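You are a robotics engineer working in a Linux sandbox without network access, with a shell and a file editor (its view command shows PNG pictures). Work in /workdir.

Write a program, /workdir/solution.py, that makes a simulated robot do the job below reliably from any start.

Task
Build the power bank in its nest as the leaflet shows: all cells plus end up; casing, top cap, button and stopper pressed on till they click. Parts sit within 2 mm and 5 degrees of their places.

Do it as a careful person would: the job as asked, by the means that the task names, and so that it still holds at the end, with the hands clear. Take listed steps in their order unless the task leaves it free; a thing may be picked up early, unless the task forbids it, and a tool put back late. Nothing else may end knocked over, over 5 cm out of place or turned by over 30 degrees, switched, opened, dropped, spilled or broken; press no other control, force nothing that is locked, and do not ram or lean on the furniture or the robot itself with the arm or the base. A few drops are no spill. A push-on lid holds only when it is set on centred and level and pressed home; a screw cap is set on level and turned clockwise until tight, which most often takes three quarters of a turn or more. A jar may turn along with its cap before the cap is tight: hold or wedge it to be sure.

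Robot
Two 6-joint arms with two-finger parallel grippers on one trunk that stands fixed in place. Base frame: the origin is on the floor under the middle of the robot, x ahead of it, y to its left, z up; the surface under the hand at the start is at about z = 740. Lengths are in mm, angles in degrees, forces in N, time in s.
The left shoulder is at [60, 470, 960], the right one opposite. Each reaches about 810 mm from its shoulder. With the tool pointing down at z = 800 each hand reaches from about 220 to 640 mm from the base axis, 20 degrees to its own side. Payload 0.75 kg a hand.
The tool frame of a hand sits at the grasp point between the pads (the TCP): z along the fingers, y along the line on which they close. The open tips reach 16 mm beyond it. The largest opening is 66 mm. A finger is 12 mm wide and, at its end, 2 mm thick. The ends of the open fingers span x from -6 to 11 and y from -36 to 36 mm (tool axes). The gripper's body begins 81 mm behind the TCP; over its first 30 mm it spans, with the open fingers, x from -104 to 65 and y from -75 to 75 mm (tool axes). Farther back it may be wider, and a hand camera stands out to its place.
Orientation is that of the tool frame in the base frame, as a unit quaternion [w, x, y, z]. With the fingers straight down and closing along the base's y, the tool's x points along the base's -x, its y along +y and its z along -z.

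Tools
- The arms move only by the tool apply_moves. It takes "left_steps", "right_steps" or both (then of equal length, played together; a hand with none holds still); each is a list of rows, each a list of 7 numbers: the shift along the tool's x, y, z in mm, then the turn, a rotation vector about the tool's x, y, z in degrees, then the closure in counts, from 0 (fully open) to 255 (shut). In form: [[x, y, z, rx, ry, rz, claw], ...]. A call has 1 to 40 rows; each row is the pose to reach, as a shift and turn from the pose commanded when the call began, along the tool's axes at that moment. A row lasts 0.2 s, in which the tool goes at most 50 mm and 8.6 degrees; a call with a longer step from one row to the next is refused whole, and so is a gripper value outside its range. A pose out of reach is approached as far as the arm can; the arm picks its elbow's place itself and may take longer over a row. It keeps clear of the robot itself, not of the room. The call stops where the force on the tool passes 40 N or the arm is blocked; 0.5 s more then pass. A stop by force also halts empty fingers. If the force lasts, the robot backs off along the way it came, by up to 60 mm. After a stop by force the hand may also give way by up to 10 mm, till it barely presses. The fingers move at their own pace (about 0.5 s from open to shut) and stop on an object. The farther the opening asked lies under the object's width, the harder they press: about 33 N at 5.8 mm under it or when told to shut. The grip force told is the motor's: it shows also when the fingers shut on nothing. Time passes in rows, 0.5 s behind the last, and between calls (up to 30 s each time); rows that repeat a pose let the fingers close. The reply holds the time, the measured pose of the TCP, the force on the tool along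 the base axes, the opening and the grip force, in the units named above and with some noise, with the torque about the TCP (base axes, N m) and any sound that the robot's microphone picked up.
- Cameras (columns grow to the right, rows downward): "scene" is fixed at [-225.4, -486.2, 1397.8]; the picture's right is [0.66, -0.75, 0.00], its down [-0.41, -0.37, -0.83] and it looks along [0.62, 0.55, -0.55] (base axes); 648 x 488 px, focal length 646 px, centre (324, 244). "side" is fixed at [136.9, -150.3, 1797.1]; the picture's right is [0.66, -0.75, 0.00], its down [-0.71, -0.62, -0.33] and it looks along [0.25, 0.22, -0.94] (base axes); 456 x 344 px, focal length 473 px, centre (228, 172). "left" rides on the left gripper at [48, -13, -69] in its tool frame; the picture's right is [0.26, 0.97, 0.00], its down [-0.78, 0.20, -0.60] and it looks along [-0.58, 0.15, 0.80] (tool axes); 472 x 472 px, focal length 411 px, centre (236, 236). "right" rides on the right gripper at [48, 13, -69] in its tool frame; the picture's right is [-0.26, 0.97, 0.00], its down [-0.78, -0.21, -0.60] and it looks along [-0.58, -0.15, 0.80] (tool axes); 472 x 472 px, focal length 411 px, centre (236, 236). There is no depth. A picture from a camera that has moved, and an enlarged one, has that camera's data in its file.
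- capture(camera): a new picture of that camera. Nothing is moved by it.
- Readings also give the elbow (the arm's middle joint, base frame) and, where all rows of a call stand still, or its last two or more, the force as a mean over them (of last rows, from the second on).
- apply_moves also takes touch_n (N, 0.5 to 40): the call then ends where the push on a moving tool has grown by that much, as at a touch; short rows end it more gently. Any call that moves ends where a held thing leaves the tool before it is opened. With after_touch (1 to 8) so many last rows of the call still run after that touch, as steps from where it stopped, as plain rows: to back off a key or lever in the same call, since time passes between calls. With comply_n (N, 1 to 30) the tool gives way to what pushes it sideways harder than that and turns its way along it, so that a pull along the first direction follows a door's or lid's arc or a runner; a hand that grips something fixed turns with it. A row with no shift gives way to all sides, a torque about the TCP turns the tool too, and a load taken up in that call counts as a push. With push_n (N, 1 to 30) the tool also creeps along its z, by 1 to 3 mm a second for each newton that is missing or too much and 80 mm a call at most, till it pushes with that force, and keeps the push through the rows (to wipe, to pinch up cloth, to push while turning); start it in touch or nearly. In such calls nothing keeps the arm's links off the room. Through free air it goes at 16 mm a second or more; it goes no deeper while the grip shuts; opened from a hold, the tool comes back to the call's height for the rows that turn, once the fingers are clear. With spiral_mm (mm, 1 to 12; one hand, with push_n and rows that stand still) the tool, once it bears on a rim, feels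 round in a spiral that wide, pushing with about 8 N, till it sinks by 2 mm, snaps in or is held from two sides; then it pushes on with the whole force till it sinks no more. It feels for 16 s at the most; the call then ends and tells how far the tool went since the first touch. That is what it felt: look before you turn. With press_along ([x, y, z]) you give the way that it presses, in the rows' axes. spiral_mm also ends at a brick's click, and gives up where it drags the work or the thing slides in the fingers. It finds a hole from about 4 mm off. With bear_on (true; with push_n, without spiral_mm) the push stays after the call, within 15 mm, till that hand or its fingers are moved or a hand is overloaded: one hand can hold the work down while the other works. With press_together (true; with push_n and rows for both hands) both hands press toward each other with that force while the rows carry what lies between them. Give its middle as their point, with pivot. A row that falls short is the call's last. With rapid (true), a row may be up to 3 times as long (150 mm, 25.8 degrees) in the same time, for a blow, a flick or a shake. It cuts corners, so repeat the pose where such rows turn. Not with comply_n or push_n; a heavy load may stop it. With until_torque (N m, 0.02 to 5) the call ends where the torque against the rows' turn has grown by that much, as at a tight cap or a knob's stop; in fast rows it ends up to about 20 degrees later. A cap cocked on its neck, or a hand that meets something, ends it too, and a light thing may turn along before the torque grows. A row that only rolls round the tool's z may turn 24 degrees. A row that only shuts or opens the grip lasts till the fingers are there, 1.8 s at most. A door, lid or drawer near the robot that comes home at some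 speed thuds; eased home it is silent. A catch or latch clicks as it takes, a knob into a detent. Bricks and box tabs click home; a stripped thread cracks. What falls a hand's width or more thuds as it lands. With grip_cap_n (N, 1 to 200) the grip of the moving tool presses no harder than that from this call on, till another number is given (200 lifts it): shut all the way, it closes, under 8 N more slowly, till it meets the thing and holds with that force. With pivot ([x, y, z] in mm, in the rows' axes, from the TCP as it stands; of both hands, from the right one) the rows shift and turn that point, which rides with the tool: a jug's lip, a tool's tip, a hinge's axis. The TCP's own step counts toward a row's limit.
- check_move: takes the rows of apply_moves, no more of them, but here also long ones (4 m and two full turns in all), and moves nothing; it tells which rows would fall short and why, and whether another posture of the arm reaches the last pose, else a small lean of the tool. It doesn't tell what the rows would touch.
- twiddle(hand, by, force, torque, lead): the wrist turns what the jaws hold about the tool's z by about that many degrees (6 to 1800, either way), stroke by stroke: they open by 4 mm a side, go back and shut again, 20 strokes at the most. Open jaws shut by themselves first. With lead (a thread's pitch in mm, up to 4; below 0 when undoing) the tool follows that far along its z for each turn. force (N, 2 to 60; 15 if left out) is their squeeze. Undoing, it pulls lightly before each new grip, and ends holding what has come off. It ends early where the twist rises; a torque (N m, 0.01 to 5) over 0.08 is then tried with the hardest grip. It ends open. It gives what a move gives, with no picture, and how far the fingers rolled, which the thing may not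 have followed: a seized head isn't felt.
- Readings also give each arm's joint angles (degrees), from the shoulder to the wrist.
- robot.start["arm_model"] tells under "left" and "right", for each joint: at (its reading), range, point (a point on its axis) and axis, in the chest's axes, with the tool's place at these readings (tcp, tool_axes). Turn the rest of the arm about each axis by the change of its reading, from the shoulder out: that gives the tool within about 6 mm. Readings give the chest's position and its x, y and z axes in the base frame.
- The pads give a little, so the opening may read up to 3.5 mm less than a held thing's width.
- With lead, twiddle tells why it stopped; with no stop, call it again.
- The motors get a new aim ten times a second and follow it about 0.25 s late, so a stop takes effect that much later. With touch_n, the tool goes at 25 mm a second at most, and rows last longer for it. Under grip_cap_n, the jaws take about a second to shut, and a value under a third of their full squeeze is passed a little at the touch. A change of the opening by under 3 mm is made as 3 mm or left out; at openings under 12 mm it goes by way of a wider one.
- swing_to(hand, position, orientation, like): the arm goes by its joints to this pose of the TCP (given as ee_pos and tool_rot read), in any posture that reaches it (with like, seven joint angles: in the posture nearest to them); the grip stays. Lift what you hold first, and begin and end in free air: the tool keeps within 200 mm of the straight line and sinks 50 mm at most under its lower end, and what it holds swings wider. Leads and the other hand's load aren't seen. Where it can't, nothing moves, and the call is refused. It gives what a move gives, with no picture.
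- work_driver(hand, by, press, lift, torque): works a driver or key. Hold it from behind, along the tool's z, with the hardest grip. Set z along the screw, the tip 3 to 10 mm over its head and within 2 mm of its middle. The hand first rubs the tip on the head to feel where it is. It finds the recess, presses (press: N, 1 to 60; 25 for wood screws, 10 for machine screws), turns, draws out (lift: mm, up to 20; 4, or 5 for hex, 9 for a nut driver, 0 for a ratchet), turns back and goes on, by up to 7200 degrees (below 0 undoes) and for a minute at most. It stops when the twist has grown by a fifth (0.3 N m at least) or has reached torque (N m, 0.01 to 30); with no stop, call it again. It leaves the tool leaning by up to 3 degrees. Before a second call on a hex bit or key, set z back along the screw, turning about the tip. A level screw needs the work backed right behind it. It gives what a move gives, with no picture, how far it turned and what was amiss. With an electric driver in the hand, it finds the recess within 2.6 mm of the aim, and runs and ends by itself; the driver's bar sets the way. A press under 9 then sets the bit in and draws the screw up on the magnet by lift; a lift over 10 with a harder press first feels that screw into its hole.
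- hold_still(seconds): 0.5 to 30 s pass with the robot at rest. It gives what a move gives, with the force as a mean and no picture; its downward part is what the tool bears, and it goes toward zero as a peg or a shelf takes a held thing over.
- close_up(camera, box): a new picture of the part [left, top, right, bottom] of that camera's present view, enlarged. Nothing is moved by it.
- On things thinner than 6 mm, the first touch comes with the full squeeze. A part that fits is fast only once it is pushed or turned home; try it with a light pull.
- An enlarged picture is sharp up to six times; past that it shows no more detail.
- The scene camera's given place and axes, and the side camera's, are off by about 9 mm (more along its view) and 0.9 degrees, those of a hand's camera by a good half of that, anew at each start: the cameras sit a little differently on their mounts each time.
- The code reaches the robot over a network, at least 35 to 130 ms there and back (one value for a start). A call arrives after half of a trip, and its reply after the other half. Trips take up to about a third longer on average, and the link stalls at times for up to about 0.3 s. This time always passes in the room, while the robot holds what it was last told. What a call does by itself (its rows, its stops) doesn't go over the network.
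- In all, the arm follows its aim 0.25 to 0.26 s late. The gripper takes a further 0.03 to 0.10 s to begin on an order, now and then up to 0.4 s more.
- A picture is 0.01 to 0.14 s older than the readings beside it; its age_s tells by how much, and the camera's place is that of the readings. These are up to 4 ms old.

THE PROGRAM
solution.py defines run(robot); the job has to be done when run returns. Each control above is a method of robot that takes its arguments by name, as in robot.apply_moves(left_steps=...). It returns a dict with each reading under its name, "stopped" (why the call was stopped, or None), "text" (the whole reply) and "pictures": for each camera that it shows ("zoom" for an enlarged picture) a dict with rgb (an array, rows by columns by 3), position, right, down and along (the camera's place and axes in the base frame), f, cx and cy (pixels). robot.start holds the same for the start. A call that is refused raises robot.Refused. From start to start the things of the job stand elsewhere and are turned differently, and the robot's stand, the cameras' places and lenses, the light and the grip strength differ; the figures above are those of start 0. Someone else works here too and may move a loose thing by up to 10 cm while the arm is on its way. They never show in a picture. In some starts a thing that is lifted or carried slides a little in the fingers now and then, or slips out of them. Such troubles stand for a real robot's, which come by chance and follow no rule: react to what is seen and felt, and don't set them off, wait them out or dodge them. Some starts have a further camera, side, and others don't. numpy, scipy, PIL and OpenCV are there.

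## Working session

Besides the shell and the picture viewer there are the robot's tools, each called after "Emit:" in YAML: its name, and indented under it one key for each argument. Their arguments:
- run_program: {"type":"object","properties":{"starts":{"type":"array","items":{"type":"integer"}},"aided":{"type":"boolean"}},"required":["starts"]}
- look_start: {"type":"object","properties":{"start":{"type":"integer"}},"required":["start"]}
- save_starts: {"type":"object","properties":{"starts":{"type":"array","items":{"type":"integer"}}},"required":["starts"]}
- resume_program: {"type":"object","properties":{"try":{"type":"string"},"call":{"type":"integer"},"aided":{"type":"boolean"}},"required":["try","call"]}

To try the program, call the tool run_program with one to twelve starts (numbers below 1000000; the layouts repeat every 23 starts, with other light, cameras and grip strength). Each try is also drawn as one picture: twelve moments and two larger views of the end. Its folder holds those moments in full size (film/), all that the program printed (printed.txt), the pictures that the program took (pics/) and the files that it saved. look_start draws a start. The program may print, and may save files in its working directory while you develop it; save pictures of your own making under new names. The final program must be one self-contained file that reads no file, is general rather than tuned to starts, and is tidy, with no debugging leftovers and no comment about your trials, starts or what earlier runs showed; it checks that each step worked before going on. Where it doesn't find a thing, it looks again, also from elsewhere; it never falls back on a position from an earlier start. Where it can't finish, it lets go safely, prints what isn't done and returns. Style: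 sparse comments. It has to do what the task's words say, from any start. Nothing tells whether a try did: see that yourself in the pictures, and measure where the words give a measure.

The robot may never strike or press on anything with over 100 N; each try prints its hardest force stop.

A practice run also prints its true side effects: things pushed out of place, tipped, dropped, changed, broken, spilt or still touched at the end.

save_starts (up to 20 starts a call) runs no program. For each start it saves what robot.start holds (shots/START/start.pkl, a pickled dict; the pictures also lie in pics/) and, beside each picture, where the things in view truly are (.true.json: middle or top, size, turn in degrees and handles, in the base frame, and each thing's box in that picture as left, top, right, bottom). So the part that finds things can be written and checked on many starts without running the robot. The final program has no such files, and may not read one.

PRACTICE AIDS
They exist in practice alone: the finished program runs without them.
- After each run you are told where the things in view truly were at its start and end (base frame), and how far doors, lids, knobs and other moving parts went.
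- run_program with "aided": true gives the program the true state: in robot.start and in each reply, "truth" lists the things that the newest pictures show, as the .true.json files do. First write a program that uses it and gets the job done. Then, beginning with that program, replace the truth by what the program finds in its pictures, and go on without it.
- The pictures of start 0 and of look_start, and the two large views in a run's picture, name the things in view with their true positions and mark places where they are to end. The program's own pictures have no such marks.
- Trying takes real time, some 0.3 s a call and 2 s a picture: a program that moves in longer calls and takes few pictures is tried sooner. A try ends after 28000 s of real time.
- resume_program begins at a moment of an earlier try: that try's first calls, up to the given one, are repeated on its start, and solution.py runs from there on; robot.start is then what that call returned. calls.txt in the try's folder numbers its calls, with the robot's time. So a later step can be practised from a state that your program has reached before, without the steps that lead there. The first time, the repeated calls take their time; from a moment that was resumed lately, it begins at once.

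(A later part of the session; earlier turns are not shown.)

```bash
cd /workdir; cat src/h_find.py src/g_calib.py
```

```text
# ---------------------------------------------------------------- finding things

HUES = {'red': (-12, 10, 0.5), 'orange': (12, 32, 0.55), 'yellow': (35, 58, 0.5), 'green': (105, 162, 0.4),
        'blue': (213, 240, 0.42), 'purple': (255, 305, 0.3)}
TABLE_TONE = np.array([102.0, 127, 142])
NEST_PAINT = {'black': 'base', 'grey': 'base', 'green': 'green', 'yellow': 'yellow'}


class Shot(View):
    """A hand camera's picture, whose pose follows the arm's calibration."""

    def __init__(self, picture, arm):
        super().__init__(picture)
        self.arm, self.q, self.width, self.masks = arm, arm.q, arm.width, {}
        self.place()
        some = self.soft[::4, ::4]
        h, s, v = cv2.split(cv2.cvtColor(some / 255, cv2.COLOR_RGB2HSV))
        table = (h > 180) & (h < 225) & (s > 0.18) & (s < 0.5) & (v > 0.3)
        if table.sum() > 300:
            arm.balance = TABLE_TONE / np.median(some[table], 0)
        self.balance = arm.balance.astype(np.float32)

    def place(self):
        self.T = self.arm.tool(self.q) @ self.arm.lens()

    def fingers(self):
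        return [(mesh, self.arm.tool(self.q) @ pose((0, side * self.width / 2, 0))) for side, mesh in FINGERS.items()]

    def mask(self, colour):
        if not self.masks:
            rgb = self.soft * self.balance
            h, s, v = cv2.split(cv2.cvtColor(rgb / 255, cv2.COLOR_RGB2HSV))
            found = {name: ((h - lo) % 360 < hi - lo) & (s > least) & (v > 0.12) for name, (lo, hi, least) in HUES.items()}
            logs = np.log((rgb + 2) / (TABLE_TONE + 2).astype(np.float32))
            light, warmth = logs[..., 1], logs[..., 0] - logs[..., 2]
            found['black'] = (light < -0.45) & (((s < 0.25) & (warmth > 0.15)) | (light < -1.3))
            found['grey'] = (light > -0.6) & (light < 0.3) & (s < 0.2) & (warmth > 0.2) & (warmth + 0.3 * light < 0.46)
            found['bright'] = (light > 0) & (s < 0.2) & (warmth > 0.2)
            found['dark'] = (light < -0.5) & (s < 0.45)
            found['not table'] = (np.abs(warmth) > 0.2) | (light < -0.9)
            self.masks = {name: np.packbits(mask, 1) for name, mask in found.items()}
        return np.unpackbits(self.masks[colour], 1, self.size[0])

    def cover(self, bodies, paint=None, margin=2):
        """Where in the picture the bodies, or their faces of one paint, should show."""
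        image = np.zeros(self.size[::-1], np.uint8)
        for mesh, T in bodies:
            tri = apply(inv(self.T) @ T, mesh.tri)
            front = (np.sum(np.cross(tri[:, 1], tri[:, 2]) * tri[:, 0], 1) < 0) & (tri[:, :, 2].min(1) > 3)
            corners = np.rint(self.pixels(tri) - 0.5).astype(np.int32)
            for k in np.argsort(mesh.tri[:, :, 2].mean(1)):
                if front[k]:
                    cv2.fillConvexPoly(image, corners[k], int(paint in (None, list(PAINT)[mesh.paint[k]])))
        return cv2.dilate(image, np.ones((2 * margin + 1,) * 2, np.uint8))

    def clear(self):
        """The pixels that look down at the table past the fingers."""
        u = np.stack(np.meshgrid(*(np.linspace(0, n, 30) for n in self.size)), -1)
        steep = cv2.resize((unit(self.rays(u)) @ -self.T[2, :3]).astype(np.float32), tuple(self.size)) > 0.45
        return steep.astype(np.uint8) * (1 - self.cover(self.fingers(), margin=8))


def nest_guesses(shot):
    """Poses of the nest that would explain a green or yellow stripe in the picture."""
    for colour, end in (('green', 1), ('yellow', -1)):
        for contour in cv2.findContours(shot.mask(colour), cv2.RETR_EXTERNAL, cv2.CHAIN_APPROX_NONE)[0]:
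            if len(contour) < 30:
                continue
            (x, y), sides, turn = cv2.minAreaRect(shot.on_plane(contour[:, 0] + 0.5, TABLE + 6)[:, :2].astype(np.float32))
            if 33 < max(sides) < 56 and 4 < min(sides) < 12.5:
                R = about(2, (turn + 90 * (sides[1] > sides[0])) % 180 - 180)
                yield pose((x, y, TABLE + 10) - R @ (30 * end, -25.9, 0), R)


ALONE = np.eye(4)


def sight_nest(shot, nest=None):
    """The best fit of the nest in one shot, or None."""
    tries = [(T, spread((4, 4, 10), 2.5)) for T in nest_guesses(shot)
             if (norm(gap(T, nest.T)[:2]) < 70 if nest else 300 < T[0, 3] < 750 and abs(T[1, 3]) < 450)]
    if nest:
        tries.append((nest.T, view_doubt(shot, nest.T[:3, 3]) + spread(1, 0.3)))
    fits = [Fit([shot], [(SHAPES['nest'], ALONE)], T, cov, rounds=5) for T, cov in tries]
    return max((fit for fit in fits if fit.score > 0.42 and fit.points > 120), key=lambda fit: fit.score, default=None)


def levelled(T, z):
    return pose((*T[:2, 3], z), about(2, np.degrees(np.arctan2(T[1, 0], T[0, 0]))))


GRID, ORIGIN, EXTENT = 2.0, np.array([180.0, -640.0]), (370, 650)
GRID_POINTS = ORIGIN + GRID * np.stack(np.indices(EXTENT), -1)


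def cell_of(X):
    """Row and column of points in the maps of the table."""
    at = np.clip(np.rint((X[..., :2] - ORIGIN) / GRID).astype(int), 0, np.array(EXTENT) - 1)
    return at[..., 0], at[..., 1]


class Evidence:
    """Maps of how much of a colour the shots show at some height over the table."""

    def __init__(self, shots, nest, furniture=(), built=()):
        self.shots, self.nest, self.furniture, self.built, self.colour = shots, nest, furniture, built, None

    def at(self, colour, z):
        if colour != self.colour:
            self.colour, self.layers, self.maps = colour, [], {}
            for shot in self.shots:
                valid, mask = shot.clear, shot.mask(colour)
                if colour == 'grey':
                    mask = mask | shot.mask('bright') * (1 - shot.cover([thing.body() for thing in self.furniture], margin=3))
                if colour in NEST_PAINT:
                    valid = valid * (1 - shot.cover([self.nest.body()], NEST_PAINT[colour]))
                valid = valid * (1 - shot.cover([t.body() for t in self.built if KINDS[t.kind].colour == colour], margin=4))
                self.layers.append(np.dstack([mask * valid, valid]) * np.uint8(255))
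        z = 2 * round(z / 2)
        if z not in self.maps:
            plane = np.array([[0, GRID, ORIGIN[0]], [GRID, 0, ORIGIN[1]], [0, 0, z], [0, 0, 1]])
            total = np.zeros(EXTENT + (2,), np.float32)
            for shot, layer in zip(self.shots, self.layers):
                K = np.array([[shot.f, 0, shot.centre[0] - 0.5], [0, shot.f, shot.centre[1] - 0.5], [0, 0, 1]])
                total += cv2.warpPerspective(layer, K @ (inv(shot.T) @ plane)[:3], EXTENT[::-1],
                                             flags=cv2.WARP_INVERSE_MAP | cv2.INTER_LINEAR)
            self.maps[z] = total[..., 0] / (total[..., 1] + 40), total[..., 1] / 255
        return self.maps[z]

    def search(self, colour, slices, yaws, allowed, most, least, ring=0.5, holes=1):
        """Peaks (score, x, y, yaw) of how well level slices (z, outline) lie in the colour, with little of it round them."""
        rows, columns = np.nonzero(allowed & (self.at(colour, slices[0][0])[0] > least))
        if not len(rows):
            return []
        half = int(max(norm(points).max() for _, points in slices) / GRID) + 6
        window = np.s_[max(rows.min() - half - 8, 0):rows.max() + half + 8,
                       max(columns.min() - half - 8, 0):columns.max() + half + 8]
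        maps = [cv2.morphologyEx(self.at(colour, z)[0][window], cv2.MORPH_CLOSE, np.ones((holes, holes))) for z, _ in slices]
        scores = []
        for yaw in yaws:
            each = []
            for shown, (_, points) in zip(maps, slices):
                inner = np.zeros((2 * half + 1,) * 2, np.uint8)
                corners = (points @ about(2, yaw)[:2, :2].T)[:, ::-1] / GRID + half
                cv2.fillConvexPoly(inner, np.rint(corners * 16).astype(np.int32), 1, shift=4)
                outer = cv2.dilate(inner, np.ones((7, 7), np.uint8)) - inner
                inner = cv2.erode(inner, np.ones((3, 3), np.uint8)) if inner.sum() > 60 else inner
                kernel = (inner / inner.sum() - ring * outer / outer.sum()).astype(np.float32)
                each.append(cv2.filter2D(shown, -1, kernel))
            scores.append(0.5 * (np.min(each, 0) + np.mean(each, 0)))
        best, which = np.max(scores, 0) * allowed[window], np.argmax(scores, 0)
        peaks = []
        for _ in range(most):
            i, j = np.unravel_index(np.argmax(best), best.shape)
            if best[i, j] < least:
                break
            peaks.append((best[i, j], *(ORIGIN + GRID * np.array([i + window[0].start, j + window[1].start])), yaws[which[i, j]]))
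            cv2.circle(best, (int(j), int(i)), max(half - 6, 12) * 2 // 3, 0, -1)
        return peaks


def region(x0, x1, y0, y1):
    allowed = np.zeros(EXTENT, bool)
    (i0, i1), (j0, j1) = cell_of(np.array([[x0, y0], [x1, y1]]))
    allowed[i0:i1, j0:j1] = True
    return allowed


def find_furniture(evidence):
    """The mats on either side of the nest, and the leaflet and the box behind it."""
    x, y = evidence.nest.T[:2, 3]
    things = []
    for kind, z, length, width, area in (
            ('cell mat', 6, 205, 290, (-140, 40, -340, -140)), ('narrow mat', 6, 150, 290, (-140, 40, 130, 360)),
            ('leaflet', 0, 420, 20, (110, 200, -110, 110)), ('box', 0, 150, 20, (150, 270, -480, -280))):
        slices = [(TABLE + z, outline(length, width, 0)[:, :2])]
        for _, px, py, yaw in evidence.search('not table', slices, np.arange(-114, -65, 1.5),
                                              region(*np.add(area, (x, x, y, y))), 1, 0.3, ring=0.8):
            things.append(Thing(kind, pose((px, py, TABLE), about(2, yaw))))
    return things


def height_map(bodies, floor=TABLE):
    heights = np.full(EXTENT, floor, np.float32)
    for mesh, T in bodies:
        X = apply(T, mesh.skin)
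        np.maximum.at(heights, cell_of(X), X[:, 2].astype(np.float32))
    return heights


def resting(mesh, R, x, y, ground):
    """The pose with rotation R, the middle over (x, y) and the lowest point on the ground."""
    middle = R @ (mesh.lo + mesh.hi) / 2
    return pose((x - middle[0], y - middle[1], ground - (mesh.tri @ R[2]).min()), R)


def apart(kind, A, B):
    """The angle between two rotations of a part, twins counted as the same."""
    if KINDS[kind].is_round:
        return angle(A[:, 2], B[:, 2])
    return min(norm(rotvec(A @ twin @ B.T)) for twin in KINDS[kind].twins)


def best_shots(shots, mesh, T, most):
    """The shots that show most of a body, and that from near."""
    X = apply(T, mesh.skin[::len(mesh.skin) // 40])
    worth = []
    for shot in shots:
        Xc = apply(inv(shot.T), X)
        u = shot.pixels(Xc)
        shown = shot.inside(u, 2) & (Xc[:, 2] > 20)
        share = shot.clear[u[shown, 1].astype(int), u[shown, 0].astype(int)].sum() / len(X)
        worth.append(share ** 2 / Xc[:, 2].mean() if share > 0.25 else 0)
    return [shots[k] for k in np.argsort(worth)[::-1][:most] if worth[k] > 0]


def fit_part(shots, mesh, T, cov, others=(), **options):
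    """A fit about the body's middle, so that doubt about its turn does not move it."""
    M = centred(mesh)
    fit = Fit(shots, [(mesh, inv(M))], T @ M, cov, others, **options)
    fit.T = fit.T @ inv(M)
    return fit


def slices_of(mesh, rest, floor):
    """Level outlines of a resting part: its top face, or two cuts through a tall one."""
    X = apply(resting(mesh, rest, 500, 0, floor), mesh.skin)
    heights = height_map([(mesh, resting(mesh, rest, 500, 0, floor))], 0)
    tall = X[:, 2].max() - floor
    cuts = [(floor + tall * k, tall / 8) for k in (0.3, 0.85)] if tall > 35 else [(np.median(heights[heights > 0]), 99)]
    return [(z, cv2.convexHull((X[np.abs(X[:, 2] - z) < reach, :2] - (500, 0)).astype(np.float32))[:, 0]) for z, reach in cuts]


def find_parts(evidence, kinds, allowed, ground, raised=0, fallen=()):
    """Candidates (worth, thing) for the kinds of part, lying so much raised over the ground; fallen ones may lie any way up."""
    hiding = [thing.body() for thing in [*evidence.furniture, *evidence.built] if thing.kind in ('nest', 'cell mat', *KINDS)]
    level, found = np.median(ground[allowed]) + (6 if raised else 2), []
    for name in sorted(kinds, key=lambda name: KINDS[name].colour):
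        kind, mesh = KINDS[name], SHAPES[name]
        is_long = mesh.hi[0] > 45
        rests = kind.rests + [(OVER, 0.8), (ON_SIDE, 0.7)][:2 - (name in THIN)] * (name in fallen and name in FLAT)
        looks = [(rest, likely, kind.colour, slices_of(mesh, rest, level + raised)) for rest, likely in rests]
        if name == 'casing':
            # Standing on the bare table it mirrors that, and only its mouth shows.
            looks.append((UPRIGHT, 1.0, 'dark', [(level + 80, outline(108, 26, 0)[:, :2])]))
        for rest, likely, colour, slices in looks:
            yaws = np.arange(0, 360 if 0.1 < abs(rest[2, 2]) < 0.9 else 180, 30 if max(mesh.hi) < 20 else 7.5)
            if apart(name, rest, about(2, 90) @ rest) < 1:
                yaws = [0]
            for match, x, y, yaw in evidence.search(colour, slices, yaws, allowed, kind.count + 5, 0.3,
                                                    holes=7 if is_long and name != 'casing' else 1):
                R, turn = about(2, yaw) @ rest, (1, 1, 3) if name == 'casing' and rest is UPRIGHT else (7, 3, 3)
                cov = spread((4, 2.5, 3), turn, about(2, yaw)) if is_long else spread(2.5, 7)
                for R in [R, HALF_TURN @ R][:1 + (apart(name, R, HALF_TURN @ R) > 179 and name != 'cell')]:
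                    floor = np.median(ground[cell_of(apply(resting(mesh, R, x, y, 0), mesh.skin[::50]))])
                    T = resting(mesh, R, x, y, floor + max(raised, 1))
                    fit = fit_part(best_shots(evidence.shots, mesh, T, 4), mesh, T, cov, hiding, count=120, rounds=5)
                    found.append((likely * fit.score * match, Thing(name, fit.T)))
    return found


def choose_parts(candidates, wanted, present=()):
    """The best candidates that do not take up the same room, as many of each kind as wanted."""
    chosen = []
    for worth, thing in sorted(candidates, key=lambda pair: -pair[0]):
        if worth > 0.13 and sum(t.kind == thing.kind for t in chosen) < wanted[thing.kind] and not any(
                KINDS[t.kind].colour == KINDS[thing.kind].colour and overlapping(t, thing) for t in [*chosen, *present]):
            chosen.append(thing)
    return chosen


def overlapping(a, b):
    for one, other in ((a, b), (b, a)):
        X = apply(inv(other.T) @ one.T, one.mesh.skin[::20])
        if np.all((X > other.mesh.lo - (0, 0, 4)) & (X < other.mesh.hi + (0, 0, 4)), 1).mean() > 0.2:
            return True
    return False


def work_area(evidence):
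    """Where the parts of this job can lie: on the table, off the leaflet and the next station."""
    x, y = evidence.nest.T[:2, 3]
    other, seen = evidence.at('not table', TABLE)
    table = cv2.morphologyEx(((other < 0.2) & (seen > 0.5)).astype(np.uint8), cv2.MORPH_OPEN, np.ones((5, 5)))
    table *= region(x - 300, x + 400, y - 485, y + 520)
    rows, columns = (np.flatnonzero(table.sum(axis) > 40) for axis in (1, 0))
    (x0, y0), (x1, y1) = ORIGIN + GRID * np.array([[rows[0], columns[0]], [rows[-1], columns[-1]]])
    behind = height_map([thing.body() for thing in evidence.furniture if thing.kind in ('leaflet', 'box')]) > TABLE + 20
    return region(x0 + 8, x1, y0, y1 - 8) & ~behind


def shows(shot, bodies, X):
    """Which of the points X no body or finger hides in a shot."""
    u, Xc = shot.project(X), apply(inv(shot.T), X)
    return shot.inside(u, 3) & (Xc[:, 2] > 10) & (cast(shot, [*bodies, *shot.fingers()], u)[0] > Xc[:, 2] - 1.5)


def brightness(shot, X):
    return tone(shot.sample(shot.project(X)).mean(-1))


def plus_sign(shots, cell, others):
    """Above 0 if the cell's ends look as its pose says (a nub at plus, a plain disc at minus), below if swapped."""
    votes = 0.0
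    for shot, (T, sign) in itertools.product(shots, ((cell.T, 1), (cell.turned(OVER), -1))):
        rings = apply(T, [circle(d, 64.8, n=16) for d in np.arange(5, 11.3, 0.7)])
        facing = unit(shot.T[:3, 3] - rings[0, 0]) @ T[:3, 2]
        shown = shows(shot, others, rings.reshape(-1, 3)).reshape(-1, 16).all(0)
        if facing > 0.35 and shown.sum() >= 6:
            tones = brightness(shot, rings[:, shown])
            relief = np.median(np.ptp(np.diff(tones, axis=0), axis=0))
            glare = np.median(tones) > tone(235)
            votes += sign * min(facing / 0.6, 1) * shown.mean() * np.clip(2 * np.log(relief / 0.029 + 1e-3), 0 if glare else -1, 2)
    return votes


def label_ink(shot, T):
    """How much print a casing at T shows where the large line of its label belongs."""
    x, z = np.meshgrid(np.arange(-36, 36, 0.5), np.arange(-22, 22, 0.5))
    X = apply(T, np.stack([x, np.full(x.shape, -14.2), 41 + z], -1))
    if unit(shot.T[:3, 3] - X[0, 0]) @ T[:3, 1] > -0.2:
        return 0.0
    tones = brightness(shot, X).astype(np.float32)
    ink = np.abs(cv2.GaussianBlur(tones, (0, 0), 1) - cv2.GaussianBlur(tones, (0, 0), 8))
    return ink[(np.abs(x) < 24) & (np.abs(z - 6) < 4.5)].mean() / np.median(ink[np.abs(z) > 15])


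class Portrait:
    """An enlarged shot of a small part, against which poses are tried; alike marks other things of its colour."""

    U = np.stack(np.meshgrid(*[np.linspace(0.02, 0.98, 64)] * 2), -1).reshape(-1, 2)

    def __init__(self, shot, thing, others, alike):
        self.shot, self.mesh, self.u = shot, thing.mesh, self.U * shot.size
        mask = shot.mask(KINDS[thing.kind].colour) * (1 - alike)
        cv2.drawContours(mask, cv2.findContours(mask, cv2.RETR_EXTERNAL, cv2.CHAIN_APPROX_SIMPLE)[0], -1, 1, cv2.FILLED)
        _, labels, _, middles = cv2.connectedComponentsWithStats(mask)
        sizes = np.bincount(labels.ravel()) / (1 + (3 * norm(middles - shot.size / 2) / shot.size[0]) ** 2)
        self.mask = labels == 1 + np.argmax(np.r_[sizes[1:], 0])
        self.core = cv2.erode(self.mask.astype(np.uint8), disc(int(shot.size[0] / 100)))
        self.screen = np.where(self.at(alike, self.u), 0, cast(shot, [*others, *shot.fingers()], self.u)[0]) + 2
        self.seen = self.u[self.at(self.mask, self.u)]

    def at(self, image, u):
        return image[tuple(np.clip(u, 0, self.shot.size - 1).astype(int).T[::-1])]

    def match(self, T):
        """How well the part at T explains outline and shading, and the shift that centres it on what is seen."""
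        depth, _, _, facing = cast(self.shot, [(self.mesh, T)], self.u)
        own = depth < self.screen
        if min(own.sum(), len(self.seen)) < 30:
            return 0.0, np.zeros(3)
        shift = self.seen.mean(0) - self.u[own].mean(0)
        u, facing = self.u[own] + shift, facing[own]
        both, core = self.at(self.mask, u).sum(), self.at(self.core, u) > 0
        if core.sum() < 20:
            return 0.0, np.zeros(3)
        tones = tone(self.shot.sample(u[None, core])[0].max(-1))
        terms = np.c_[facing, (facing[:, :, None] * facing[:, None]).reshape(-1, 9)][core]
        unexplained = np.std(tones - terms @ np.linalg.lstsq(terms, tones, rcond=1e-3)[0]) / (np.std(tones) + 0.05)
        worth = (both / (len(u) + len(self.seen) - both)) ** 3 * (1 - unexplained)
        return worth, self.shot.T[:3, :2] @ shift * depth[own].mean() / self.shot.f


ANY_TURNS = Rotation.random(500, 0).as_matrix()


def posed_small(thing, portraits):
    """How well a small part is explained at best, and its pose then; the ways it likes to lie are preferred."""
    sights = unit([portrait.shot.T[:3, 3] - thing.middle() for portrait in portraits])
    spreading = np.linalg.inv(len(sights) * np.eye(3) - sights.T @ sights + 0.05 * np.eye(3))

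    def best_of(turns, middle):
        guesses = []
        for R in turns:
            worths, shifts = zip(*(portrait.match(pose(middle, R) @ inv(centred(thing.mesh))) for portrait in portraits))
            guesses.append((np.prod(worths) ** (1 / len(worths)), R, middle + spreading @ np.sum(shifts, 0)))
        return sorted(guesses, key=lambda guess: -guess[0])

    def refined(guess, axes, likely):
        for size in (9, 9, 5, 3):
            guess = best_of(rot(size * np.r_[[(0, 0, 0)], axes, -axes]) @ guess[1], guess[2])[0]
        return likely * guess[0], pose(guess[2], guess[1]) @ inv(centred(thing.mesh))

    middle, spins = best_of([thing.T[:3, :3]], thing.middle())[0][2], about(2, np.arange(0, 360, 20))
    found = [refined(best_of(spins @ rest, middle)[0], EZ[None], 1) for rest in (UPRIGHT, OVER, ON_SIDE)]
    if max(worth for worth, _ in found) < 0.45:
        found += [refined(guess, np.eye(3), 0.8) for guess in best_of(ANY_TURNS, middle)[:6]]
    return max(found, key=lambda pair: pair[0])

# ---------------------------------------------------------------- calibrating the arms

MODEL_ERROR = spread(0.3, 0.1)


class Thing:
    """A rigid thing on the table: its pose, and the covariance of that pose."""

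    def __init__(self, kind, T, cov=None):
        self.kind, self.mesh, self.T, self.cov = kind, SHAPES[kind], T, cov
        self.step = None  # the step that built it in
        self.examined = self.can_wait = False
        self.tried = False  # whether it lies at its seat and would not go in from there
        self.polarity = 0.0  # how sure it is that a cell's plus end is where its pose has it

    def body(self):
        return self.mesh, self.T

    def middle(self):
        return apply(self.T, (self.mesh.lo + self.mesh.hi) / 2)

    def turned(self, R):
        """Its pose after a turn about its own middle."""
        return self.T @ centred(self.mesh) @ pose(R=R) @ inv(centred(self.mesh))


def centred(mesh):
    return pose((mesh.lo + mesh.hi) / 2)


def both(R):
    return np.kron(np.eye(2), R)


class Sighting:
    """A thing's pose as one shot gave it, in the camera's axes."""

    def __init__(self, shot, thing, fit):
        self.shot, self.thing, self.M = shot, thing, inv(shot.T) @ fit.T
        R = both(shot.T[:3, :3])
        self.weight = R.T @ fit.info @ np.linalg.inv(np.eye(6) + MODEL_ERROR @ fit.info) @ R


def calibrate(arms, sightings, anchors):
    """Finds the arms' errors and the poses of the things seen; anchors maps a thing to its prior (pose, covariance)."""
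    things = list(anchors)
    size = 36 + 6 * len(things)
    for turn in range(6):
        H, g = np.zeros((size, size)), np.zeros(size)
        H[:36, :36] = np.diag(np.tile(ERROR_SIZES, 2) ** -2.0)
        g[:36] = -H[:36, :36] @ np.concatenate([arm.error for arm in arms])
        for k, thing in enumerate(things):
            own = slice(36 + 6 * k, 42 + 6 * k)
            H[own, own] = np.linalg.inv(anchors[thing][1])
            g[own] = H[own, own] @ gap(anchors[thing][0], thing.T)
        for s in sightings:
            s.shot.place()
            seen, R = s.shot.T @ s.M, both(s.shot.T[:3, :3])
            r, W = gap(s.thing.T, seen), R @ s.weight @ R.T
            s.misfit = r @ W @ r
            if turn:
                W = W / (1 + s.misfit / (300 / 3 ** min(turn, 3)))
            J = np.c_[s.shot.arm.sway(s.shot.q, seen[:3, 3]), -np.eye(6)]
            at = np.r_[18 * arms.index(s.shot.arm) + np.arange(18), 36 + 6 * things.index(s.thing) + np.arange(6)]
            H[np.ix_(at, at)] += J.T @ W @ J
            g[at] += J.T @ W @ r
        C = np.linalg.inv(H)
        step = C @ g
        for k, arm in enumerate(arms):
            own = slice(18 * k, 18 * k + 18)
            arm.error, arm.doubt = arm.error + step[own], C[own, own]
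        for k, thing in enumerate(things):
            own = slice(36 + 6 * k, 42 + 6 * k)
            thing.T, thing.cov = nudged(thing.T, step[own]), C[own, own]


def view_doubt(shot, X):
    """Covariance of where a shot puts a thing at X, from what is unknown about its arm."""
    J = shot.arm.sway(shot.q, X)
    return J @ shot.arm.doubt @ J.T + MODEL_ERROR
```

```bash
cd /workdir; cat src/j_rig.py; cat dev/hooks.py; cat dev/b.sh dev/build.sh dev/sum.sh
```

```text
# ---------------------------------------------------------------- moving the arms

def between(A, B, pace):
    """Poses along the straight line from A to B, at most pace mm apart."""
    d = gap(B, A)
    share = np.linspace(0, 1, int(max(norm(d[:3]), 6 * norm(d[3:])) / pace) + 2)[1:, None]
    return pose(A[:3, 3] + share * d[:3], rot(share * d[3:]) @ A[:3, :3])


def reachable(arm, T):
    """T, drawn toward the shoulder as far as the arm needs."""
    wrist = T[..., :3, 3] - HAND * T[..., :3, 2] - arm.stand()[:3, 3]
    level = wrist * (1, 1, 0)
    most = np.sqrt((REACH + 4) ** 2 - wrist[..., 2] ** 2)
    return shifted(T, -unit(level) * np.maximum(norm(level) - most, 0)[..., None])


def hand_points(arm):
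    """Points on the hand and on its load, in the tool frame."""
    points = [opened(FINGER_ENDS[::3], max(arm.width, arm.opening)), opened(FINGER_ROOTS, arm.width), HAND_BODY]
    if arm.load:
        points.append(apply(arm.grasp, box_points(*zip(arm.load.mesh.lo, arm.load.mesh.hi), 15)))
    return np.concatenate(points)


def across(arm, q0, q1, points):
    """Joint angles row by row from q0 to q1; a load is kept from dipping on the way, and goes slowly if only pinched."""
    path = subdivided(q0, [q1], 26 if arm.load and arm.width < 3 else 42)
    if not arm.load:
        return path
    T = arm.tool(np.r_[[q0], path])
    low = apply(T, points)[..., 2].min(1)
    lifted = arm.joints(reachable(arm, shifted(T, np.outer(np.maximum(np.linspace(low[0], low[-1], len(low)) - low, 0), EZ))))[1:]
    return lifted if np.all((np.abs(lifted - path) < 25) & (lifted > LOWER_LIMIT) & (lifted < UPPER_LIMIT)) else path


def ways_along(q0, path):
    """The way each joint goes in each row of a path; one that hardly moves rests, one that pauses keeps its way."""
    steps = np.diff(np.r_[[q0], path], axis=0)
    ways = np.sign(steps) * (np.abs(steps) > 0.004) * (np.abs(steps).sum(0) > 0.07)
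    for k in range(1, len(ways)):
        ways[k] = np.where(ways[k], ways[k], ways[k - 1])
    return ways


# How far a move typically misses: as a whole, and joint by joint.
TOOL_JITTER, JOINT_JITTER = spread(0.52, 0.13), np.diag([0.03, 0.1, 0.08, 0.04, 0.05, 0.04]) ** 2
JOINT_SETS = np.array(list(itertools.product((0, 1), repeat=6))[1:])


class Rig:
    def __init__(self, robot):
        self.robot = robot
        self.arms = [Arm(name, robot.start) for name in ('left', 'right')]
        self.clicks, self.time = 0, 0.0

    def take(self, reply):
        self.clicks += reply['text'].count('snap') - reply['text'].count('pop')
        self.time = reply.get('time', self.time)
        for arm in self.arms:
            arm.read(reply)
        return reply

    def anchor(self, arm):
        """Rows count from the commanded pose, which drifts and is unknown after a stop; a swing in free air sets it."""
        aim = arm.lead(arm.q, 0)
        T = chain(arm.shoulder, aim)[0]
        try:
            self.take(self.robot.swing_to(hand=arm.name, position=T[:3, 3].tolist(), like=arm.angles,
                                          orientation=np.roll(Rotation.from_matrix(T[:3, :3]).as_quat(), 1).tolist()))
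            arm.aim, arm.aim_known = aim, True
        except self.robot.Refused:
            pass

    def send(self, aims, **options):
        """Plays joint aims, given row by row for one or both arms."""
        if not all(np.isfinite(rows).all() for rows in aims.values()):
            raise Trouble('out of reach')
        aims = {arm: within_limits(arm.aim, rows) for arm, rows in aims.items()}
        count = max(map(len, aims.values()))
        for first in range(0, count, 40):
            part = {arm: rows[np.minimum(np.arange(first, min(first + 40, count)), len(rows) - 1)] for arm, rows in aims.items()}
            steps = {arm.name + '_steps': arm.rows(rows).tolist() for arm, rows in part.items()}
            try:
                reply = self.take(self.robot.apply_moves(**steps, **options))
            except self.robot.Refused as refusal:
                raise Trouble('a move was refused: %s' % refusal) from None
            stopped = reply['stopped'] or 'out of reach' in reply['text'] and 'out of reach'
            for arm, rows in part.items():
                arm.aim = arm.q if stopped else rows[-1]
                arm.aim_known &= not stopped
            if stopped:
                raise Trouble('the arm was stopped: %s' % stopped)

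    def follow(self, paths, wait=0, free=True):
        """Takes the arms along joint paths, after taking up their slack; in free air this also teaches how large that is."""
        if not all(np.isfinite(path).all() for path in paths.values()):
            raise Trouble('out of reach')
        aims, sure = {}, {}
        for arm, path in paths.items():
            ways = ways_along(arm.q, path)
            sure[arm] = ways[-1] * (np.abs(path[-1] - np.r_[[arm.q], path][max(len(path) - 2, 0)]) > 0.4)
            aims[arm] = np.r_[[arm.lead(arm.q, 0.8 * ways[0])], arm.lead(path, ways)[[*range(len(path)), *[-1] * wait]]]
        self.send(aims)
        for arm in paths:
            if free and arm.aim_known:
                arm.learn(sure[arm])

    def line(self, arm, T, pace=12, wait=0, free=True):
        self.follow({arm: arm.joints(reachable(arm, between(arm.tool(), T, pace)))}, wait, free)

    def grip(self, arm, opening, push_on=False, **options):
        arm.opening = np.clip(opening, 0, 66)
        self.send({arm: (arm.aim if push_on else arm.lead(arm.q, 0))[None]}, **options)

    def shot(self, arm, X=None):
        """A picture by the arm's camera, enlarged to show the points X if they are given."""
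        if X is None:
            return Shot(self.take(self.robot.capture(camera=arm.name))['pictures'][arm.name], arm)
        u = arm.camera.pixels(apply(inv(arm.tool() @ arm.lens()), X))
        side = int(np.clip(np.ptp(u, axis=0).max() + 20, 90, arm.camera.size.min()))
        corner = np.clip((u.min(0) + u.max(0) - side) / 2, 0, arm.camera.size - side).astype(int)
        reply = self.take(self.robot.close_up(camera=arm.name, box=[*corner.tolist(), *(corner + side).tolist()]))
        return Shot(reply['pictures']['zoom'], arm)

    def steer(self, arm, goal, points, tolerance, tries, axes=np.eye(3)):
        """Corrects the tool till the points it carries are that near, along the axes, to where they would be at the goal.

        Tells how far off they stay, in tolerances.
        """
        tolerance, extra = np.broadcast_to(tolerance, points.shape), np.zeros((2, 6))
        for attempt in range(tries + 1):
            off = ((apply(goal, points) - apply(arm.tool(), points)) @ axes / tolerance).ravel()
            if attempt == tries or np.abs(off).max() < 1 + attempt / tries / 2:
                return np.abs(off).max()
            J = (axes.T @ arm.motion(arm.q, points) / tolerance[..., None]).reshape(-1, 6)
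            T, pivots, hinges = chain(np.zeros(3), arm.q)
            inverse = np.linalg.pinv(twists(pivots, hinges, T[:3, 3]))
            # Every joint that moves adds its jitter, so only those are used that are worth it.
            some = J * JOINT_SETS[:, None]
            steps = np.linalg.solve(np.swapaxes(some, 1, 2) @ some + np.eye(6), (off @ some)[..., None])[..., 0]
            jitter = np.sum(some @ (inverse @ TOOL_JITTER @ inverse.T + JOINT_JITTER) * some, (1, 2))
            step, before = steps[np.argmin(np.sum((off - steps @ J.T) ** 2, 1) + jitter)], arm.q
            way = np.sign(step)
            ways = np.array([way < 0, way > 0])
            self.send({arm: (arm.lead(before + step, way) + (extra * ways).sum(0))[None]})
            # A joint that stuck or missed is aimed that much farther or nearer when it next goes the same way.
            stuck = (arm.q - before) * way < 0.3 * np.abs(step)
            extra += ways * np.where(stuck, 0.08 * way, 0.4 * np.clip(before + step - arm.q, -0.5, 0.5))

    def dip(self, arm, point, depth):
        """Lowers a point that the tool carries by the shoulder alone, which the other joints' jitter does not disturb."""
        turn = -depth / arm.motion(arm.q, point[None])[0, 2, 1]
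        self.follow({arm: arm.q + np.linspace(0, turn, int(abs(depth) / 2.5) + 2)[1:, None] * SHOULDER}, free=False)

    def land(self, arm, point):
        """Lowers a point that is nearly there till it rests lightly on what is under it."""
        for _ in range(4):
            before = apply(arm.tool(), point)[2]
            self.dip(arm, point, 2.4)
            if before - apply(arm.tool(), point)[2] < 1.2:
                return

    def bear(self, arm, T, point, force):
        """Makes a point on the tool push straight down with that force."""
        self.send({arm: np.linspace(arm.aim, arm.pushing(T, point, -force * EZ), 4)[[1, 2, 3, 3]]})

    def push(self, arm, T, point, forces):
        self.send({arm: arm.pushing(T, point, forces)})

    def rub(self, arm, T, point, force, sideways):
        """Bears down on a point and pushes it sideways, once all round."""
        forces = np.roll(circle(2 * sideways, -force, n=8), int(2 * sideways), 0)
        self.push(arm, T, point, np.r_[forces, forces[:1], [-force * EZ]])

    def course(self, arm, goal, room):
        """Joint angles row by row to the goal: up, across and down, as low as the room allows."""
        ends = [arm.tool(), arm.tool(goal)]
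        points, ways = hand_points(arm), []
        for T, q in zip(ends, (arm.q, goal)):
            inward = unit((arm.shoulder - T[:3, 3]) * (1, 1, 0))
            ways.append([(0, q[None])])
            for rise, back in itertools.product((20, 40, 70, 110, 160, 220), (0, 50, 130)):
                up = shifted(T, min(rise, 40) * EZ)
                steps = np.r_[between(T, up, 20), between(up, shifted(T, rise * EZ + back * inward), 35)[int(rise <= 40 and not back):]]
                steps = arm.joints(reachable(arm, steps))
                if np.all((steps > LOWER_LIMIT) & (steps < UPPER_LIMIT)):
                    ways[-1].append((rise + back, np.r_[[q], steps]))
        best = -np.inf, None
        for (_, out), (_, home) in sorted(itertools.product(*ways), key=lambda pair: pair[0][0] + pair[1][0]):
            path = np.r_[out, across(arm, out[-1], home[-1], points), home[::-1][1:]]
            T = arm.tool(np.linspace(path[:-1], path[1:], 4, axis=1)[:, :3].reshape(-1, 6))
            T = np.r_[T, ends[1:]]
            gone = np.r_[0, np.cumsum(norm(np.diff(T[:, :3, 3], axis=0)))]
            clear = room.over(room.wide, T, points)
            spare = (clear - np.minimum(32, np.minimum(clear[0] + 0.7 * gone, clear[-1] + 0.7 * (gone[-1] - gone)))).min()
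            if spare > best[0]:
                best = spare, path[1:]
            if spare > -2:
                break
        if best[0] < -22:
            raise Trouble('no way for the arm')
        return best[1]


# ------------------------------------------------ dev hooks
import pickle,time,sys,traceback,os,re,resource
np.set_printoptions(precision=2,suppress=True,linewidth=200)
_LOG=open('log.txt','w',buffering=1); _N=[0]; _TRUTH={}; _PIC=[0]; _T0=time.time(); _JOB=[None]; _SIM=[0]
_KIND={'bottom cap':'bottom cap','green contact plate':'green plate','black cell holder':'black holder','round cell':'cell','orange cell holder':'orange holder','red contact plate':'red plate','control board':'board','outer casing':'casing','top cap':'top cap','power button':'button','dust stopper':'stopper'}
def say(*a): print('[%d]'%_N[0],*a,file=_LOG)
class Spy:
    def __init__(s,r): s._r=r; s.start=r.start; s.Refused=r.Refused
    def __getattr__(s,name):
        f=getattr(s._r,name)
        def g(**kw):
            if os.path.exists('/workdir/STOP') or os.path.exists('STOP'): raise KeyboardInterrupt('stop file')
            try: r=f(**kw)
            finally: _N[0]+=1
            _SIM[0]=r.get('time',_SIM[0])
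            if name in('capture','close_up'):
                _TRUTH['now']=r.get('truth',[])
                if re.search('heard|sound|click|thud|snap|pop',r['text']): say('PICTEXT',r['text'][-200:])
            else:
                h=[k[:-6] for k in kw if k.endswith('_steps')] or [kw.get('hand','left')]; o={k:v for k,v in kw.items() if not k.endswith('_steps') and name!='swing_to'}
                extra=[l for l in r['text'].split('\n') if not re.match(r'(time|left_|right_|chest|stops so far|(left|right) joints allow)',l) and l.strip()]
                for a in h[:1]:
                    print('   %d t%.0f %s n%d'%(_N[0],r['time'],a[0],len(kw.get(a+'_steps',[]))),r[a+'_ee_pos'],'F',r[a+'_contact_force'],'w',r[a+'_grip_width'],r[a+'_gripper_force'],o or '',*(['EXTRA',' | '.join(extra)] if extra else []),file=_LOG)
            return r
        return g
def truth_of(kind,X):
    c=[t for t in _TRUTH.get('now',[]) if _KIND.get(t['name'],t['name'])==kind]
    t=min(c,key=lambda t:norm(np.subtract(t['centre'],X)),default=None)
    return t and 'TRUE %s yaw %g tilt %g'%([int(c) for c in t['centre']],t['yaw'],t['tilt']) or ''
def told(T,mesh):
    return '%s yaw %.1f tilt %.1f'%(apply(T,(mesh.lo+mesh.hi)/2).round(1),np.degrees(np.arctan2(T[1,0],T[0,0])),angle(T[:3,2],EZ))
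def _wrap(cls,name,before=None,after=None):
    f=getattr(cls,name)
    def g(self,*a,**k):
        if before: before(self,*a,**k)
        r=f(self,*a,**k)
        if after: after(self,r,*a,**k)
        return r
    setattr(cls,name,g)
def _fit(tag,t,f): say(tag,t.kind,'s%.2f n%d'%(f.score,f.points),'moved',gap(f.T,t.T).round(1),told(f.T,t.mesh),truth_of(t.kind,t.middle()))
_wrap(Table,'locate',after=lambda s,f,t,*a,**k:_fit('locate',t,f))
def _stack(s,found,shots,guides):
    ax=s.things[0].T[:3,:3]; g=np.mean([s.links[s.things.index(t)]@s.mean for t in guides],0)
    say('stack',len(shots),'s%.2f n%d'%(found.mean() if len(found) else 0,len(found)),'guide',(g[:3]@ax).round(1),g[3:].round(1),*['%s %s'%(sh.arm.name[0],np.r_[s.mean[s.number(sh.arm)][:3]@ax,s.mean[s.number(sh.arm)][3:]].round(1)) for sh in shots])
_wrap(Stack,'look',after=_stack)
_wrap(Seating,'look',after=lambda s,r,*a,**k:s.arm.load and say('LOOK',s.thing.kind,'h',s.height().round(1),'off',(s.axes.T@(apply(s.arm.tool(),s.points())-apply(s.tool_at(0),s.points())).T)[:2,[0,-1]].round(1).tolist()))
_wrap(Rig,'steer',after=lambda s,r,*a,**k:r>1.5 and say('STEER miss %.1f'%r))
_wrap(Builder,'watch',after=lambda s,r,*a:r or say('NOWATCH'))
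_wrap(Builder,'grasp',after=lambda s,r,l:say('GRIPPED',l.arm.width,l.arm.squeeze,'want',l.grasp.width))
_wrap(Seating,'seen',after=lambda s,off:say('SEEN',s.thing.kind,'z',off[:,2].round(1),'xy',(off@s.axes)[[0,-1],:2].round(1).tolist(),truth_of(s.thing.kind,s.thing.middle())))
_wrap(Fitting,'enter',after=lambda s,r:say('ENTERED',s.thing.kind,s.gate.height,s.height().round(1),'low %.1f'%s.lowest()))
_wrap(Fitting,'lower',after=lambda s,r:say('LOWERED',s.thing.kind,r,s.height().round(1)))
_wrap(Seating,'press',after=lambda s,r,*a:say('PRESSED',s.thing.kind,s.clicked()))
_wrap(Seating,'settle',before=lambda s,off:say('SETTLE',s.thing.kind))
_wrap(Seating,'run',after=lambda s,r:say('BUILT',s.thing.kind,len(s.job.built),'sim %.0f real %.0f cpu %.0f mem %d'%(_SIM[0],time.time()-_T0,time.process_time(),resource.getrusage(0).ru_maxrss/1024)))
_wrap(Rig,'dip',before=lambda s,*a:say('DIP'))
_wrap(Table,'examine',after=lambda s,r,t:(t.kind in(*SMALL,'casing',*s.fallen) or t.kind=='cell' and t.T[2,2]<.95) and say('EXAMINED',t.kind,told(t.T,t.mesh),truth_of(t.kind,t.middle())))
_wrap(Table,'check_poles',after=lambda s,r,t,sh:t.kind=='cell' and say('poles',r,'%.1f'%t.polarity))
_wrap(Table,'take_stock',after=lambda s,r,*a:say('STOCK',len(s.loose),'; '.join('%s %s %.0f'%(t.kind,t.middle().round().astype(int),angle(t.T[:3,2],EZ)) for t in s.loose)))
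_wrap(Table,'audit',after=lambda s,r:say('AUDIT',len(s.built),[t.kind for t in r]))
_wrap(Builder,'pick',before=lambda s,l:say('PICK',l.thing.kind,l.arm.name,'cost %.1f'%l.cost,'last' if l.last else 'ASIDE %s'%l.end[:3,3].round(),'at',apply(l.grasp.T,TIP).round(1),'z',l.grasp.T[:3,2].round(2),l.opening,l.release))
_wrap(Builder,'rake',after=lambda s,r,t,*a:r and say('RAKED',t.kind,told(t.T,t.mesh)))
_wrap(Fitting,'shove',before=lambda s,f:say('SHOVE',s.thing.kind))
_wrap(Seating,'work',before=lambda s:say('SEATING',s.thing.kind))
_wrap(Builder,'drop',before=lambda s,a:say('TROUBLE DROPPED',a.load.kind))
_wrap(Builder,'set_upright',before=lambda s,t:say('TROUBLE UPSET',t.kind,told(t.T,t.mesh)))
_wrap(Stack,'loosen',before=lambda s:say('LOOSEN'))
_wrap(Builder,'abandon',before=lambda s,a:say('ABANDON'))
_wrap(Builder,'put_down',before=lambda s,l:say('PUT',l.thing.kind))
class _P(pickle.Pickler):
    def persistent_id(s,o):
        if isinstance(o,type) and globals().get(o.__name__) is o: return('c',o.__name__)
        if isinstance(o,Spy): return('r',)
        if isinstance(o,Mesh): return('m',next(k for k,v in SHAPES.items() if v is o))
        if isinstance(o,Step): return('s',STEPS.index(o))
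        if isinstance(o,np.ndarray) and o.ndim==3 and o.size>2e5: return('z',)
def save(job):
    import gzip; os.makedirs('st',exist_ok=True)
    with gzip.open('st/%04d.pkl'%_N[0],'wb',1) as f: _P(f).dump(job)
def restore(robot,path):
    import gzip
    class U(pickle.Unpickler):
        def persistent_load(s,p): return {'c':lambda:globals()[p[1]],'r':lambda:robot,'m':lambda:SHAPES[p[1]],'s':lambda:STEPS[p[1]],'z':lambda:None}[p[0]]()
    job=_JOB[0]=U(gzip.open(path)).load(); _N[0]=int(path[-8:-4])
    if robot: job.rig.take(robot.start)
    for t in job.built: t.T=job.seat(t.step)
    return job
_advance=Builder.advance
import ctypes; _libc=ctypes.CDLL('libc.so.6')
def advance(self):
    save(self); _libc.malloc_trim(0)
    try: _advance(self)
    except Exception as e:
        say('TROUBLE',repr(e),'in',[f.name for f in traceback.extract_tb(e.__traceback__) if f.name not in('g','advance')][-4:])
        if not isinstance(e,Trouble): say('BUG',traceback.format_exc())
        _N.append(0)
        if len(_N)>MAXTROUBLE or not isinstance(e,Trouble) and len(_N)>3: raise KeyboardInterrupt('too many troubles')
        raise
Builder.advance=advance; MAXTROUBLE=12
def _keep(self,s,arm,X=None):
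    os.makedirs('shots',exist_ok=True); job=_JOB[0]
    pickle.dump(dict(rgb=cv2.imencode('.png',s.rgb)[1],f=s.f,centre=s.centre,T=s.T,arm=arm.name,trims=[a.trim for a in self.arms],balance=s.balance,fingers=[[T for m,T in a.fingers()] for a in self.arms],truth=_TRUTH.get('now'),
        things=[(t.kind,t.T) for t in job.loose+job.built+job.furniture],load=[(a.load.kind,a.tool()@a.grasp) for a in self.arms if a.load]),open('shots/%04d.pkl'%_N[0],'wb'))
_wrap(Rig,'shot',after=_keep)
_wrap(Builder,'__init__',after=lambda s,r,robot:_JOB.__setitem__(0,s))
_run=run
def run(robot):
    _guard(LIMIT); robot=Spy(robot)
    try:
        if robot.start['time']>0:
            job=restore(robot,next(p for p in open('/workdir/dev/RESUME').read().split() if '_'+os.getcwd().split('_')[-1]+'/' in p)); job.build(); job.finish(); print([s.kind for s in job.steps_left()])
        else: _run(robot)
    except KeyboardInterrupt as e: print('aborted',e)
    say('END',len(_JOB[0].built),'sim %.0f real %.0f'%(_SIM[0],time.time()-_T0))
LIMIT=2300
#!/bin/bash
cd /workdir; rm -f STOP; dev/build.sh src/*.py dev/guard.py dev/hooks.py "$@"
#!/bin/bash
# build.sh [files...] -> solution.py
cd /workdir; cat "$@" > solution.py; python3 -m py_compile solution.py && wc -l solution.py
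#!/bin/bash
for d in /workdir/runs/$1_start${2:-*}; do [ -d $d ] && echo "== $(basename $d)" && grep -E "BUILT|TROUBLE|ABANDON|END|NOWATCH|SETTLE|BUG|RAKED" $d/log.txt | sed "s/in \[.*, '\([a-z_]*\)', '\([a-z_]*\)'\]/\1.\2/; s/the arm was stopped: stopped in/STOP/" | cut -c1-${W:-130} | awk '{ if ($2=="BUILT") printf "%s%s ", $1,substr($3,1,3); else if ($2=="SETTLE"||$2=="NOWATCH"||$2=="ABANDON") printf "%s%s ", $1,$2; else printf "\n   %s\n", $0 }' | grep -v '^$' | head -${N:-20}; done
```

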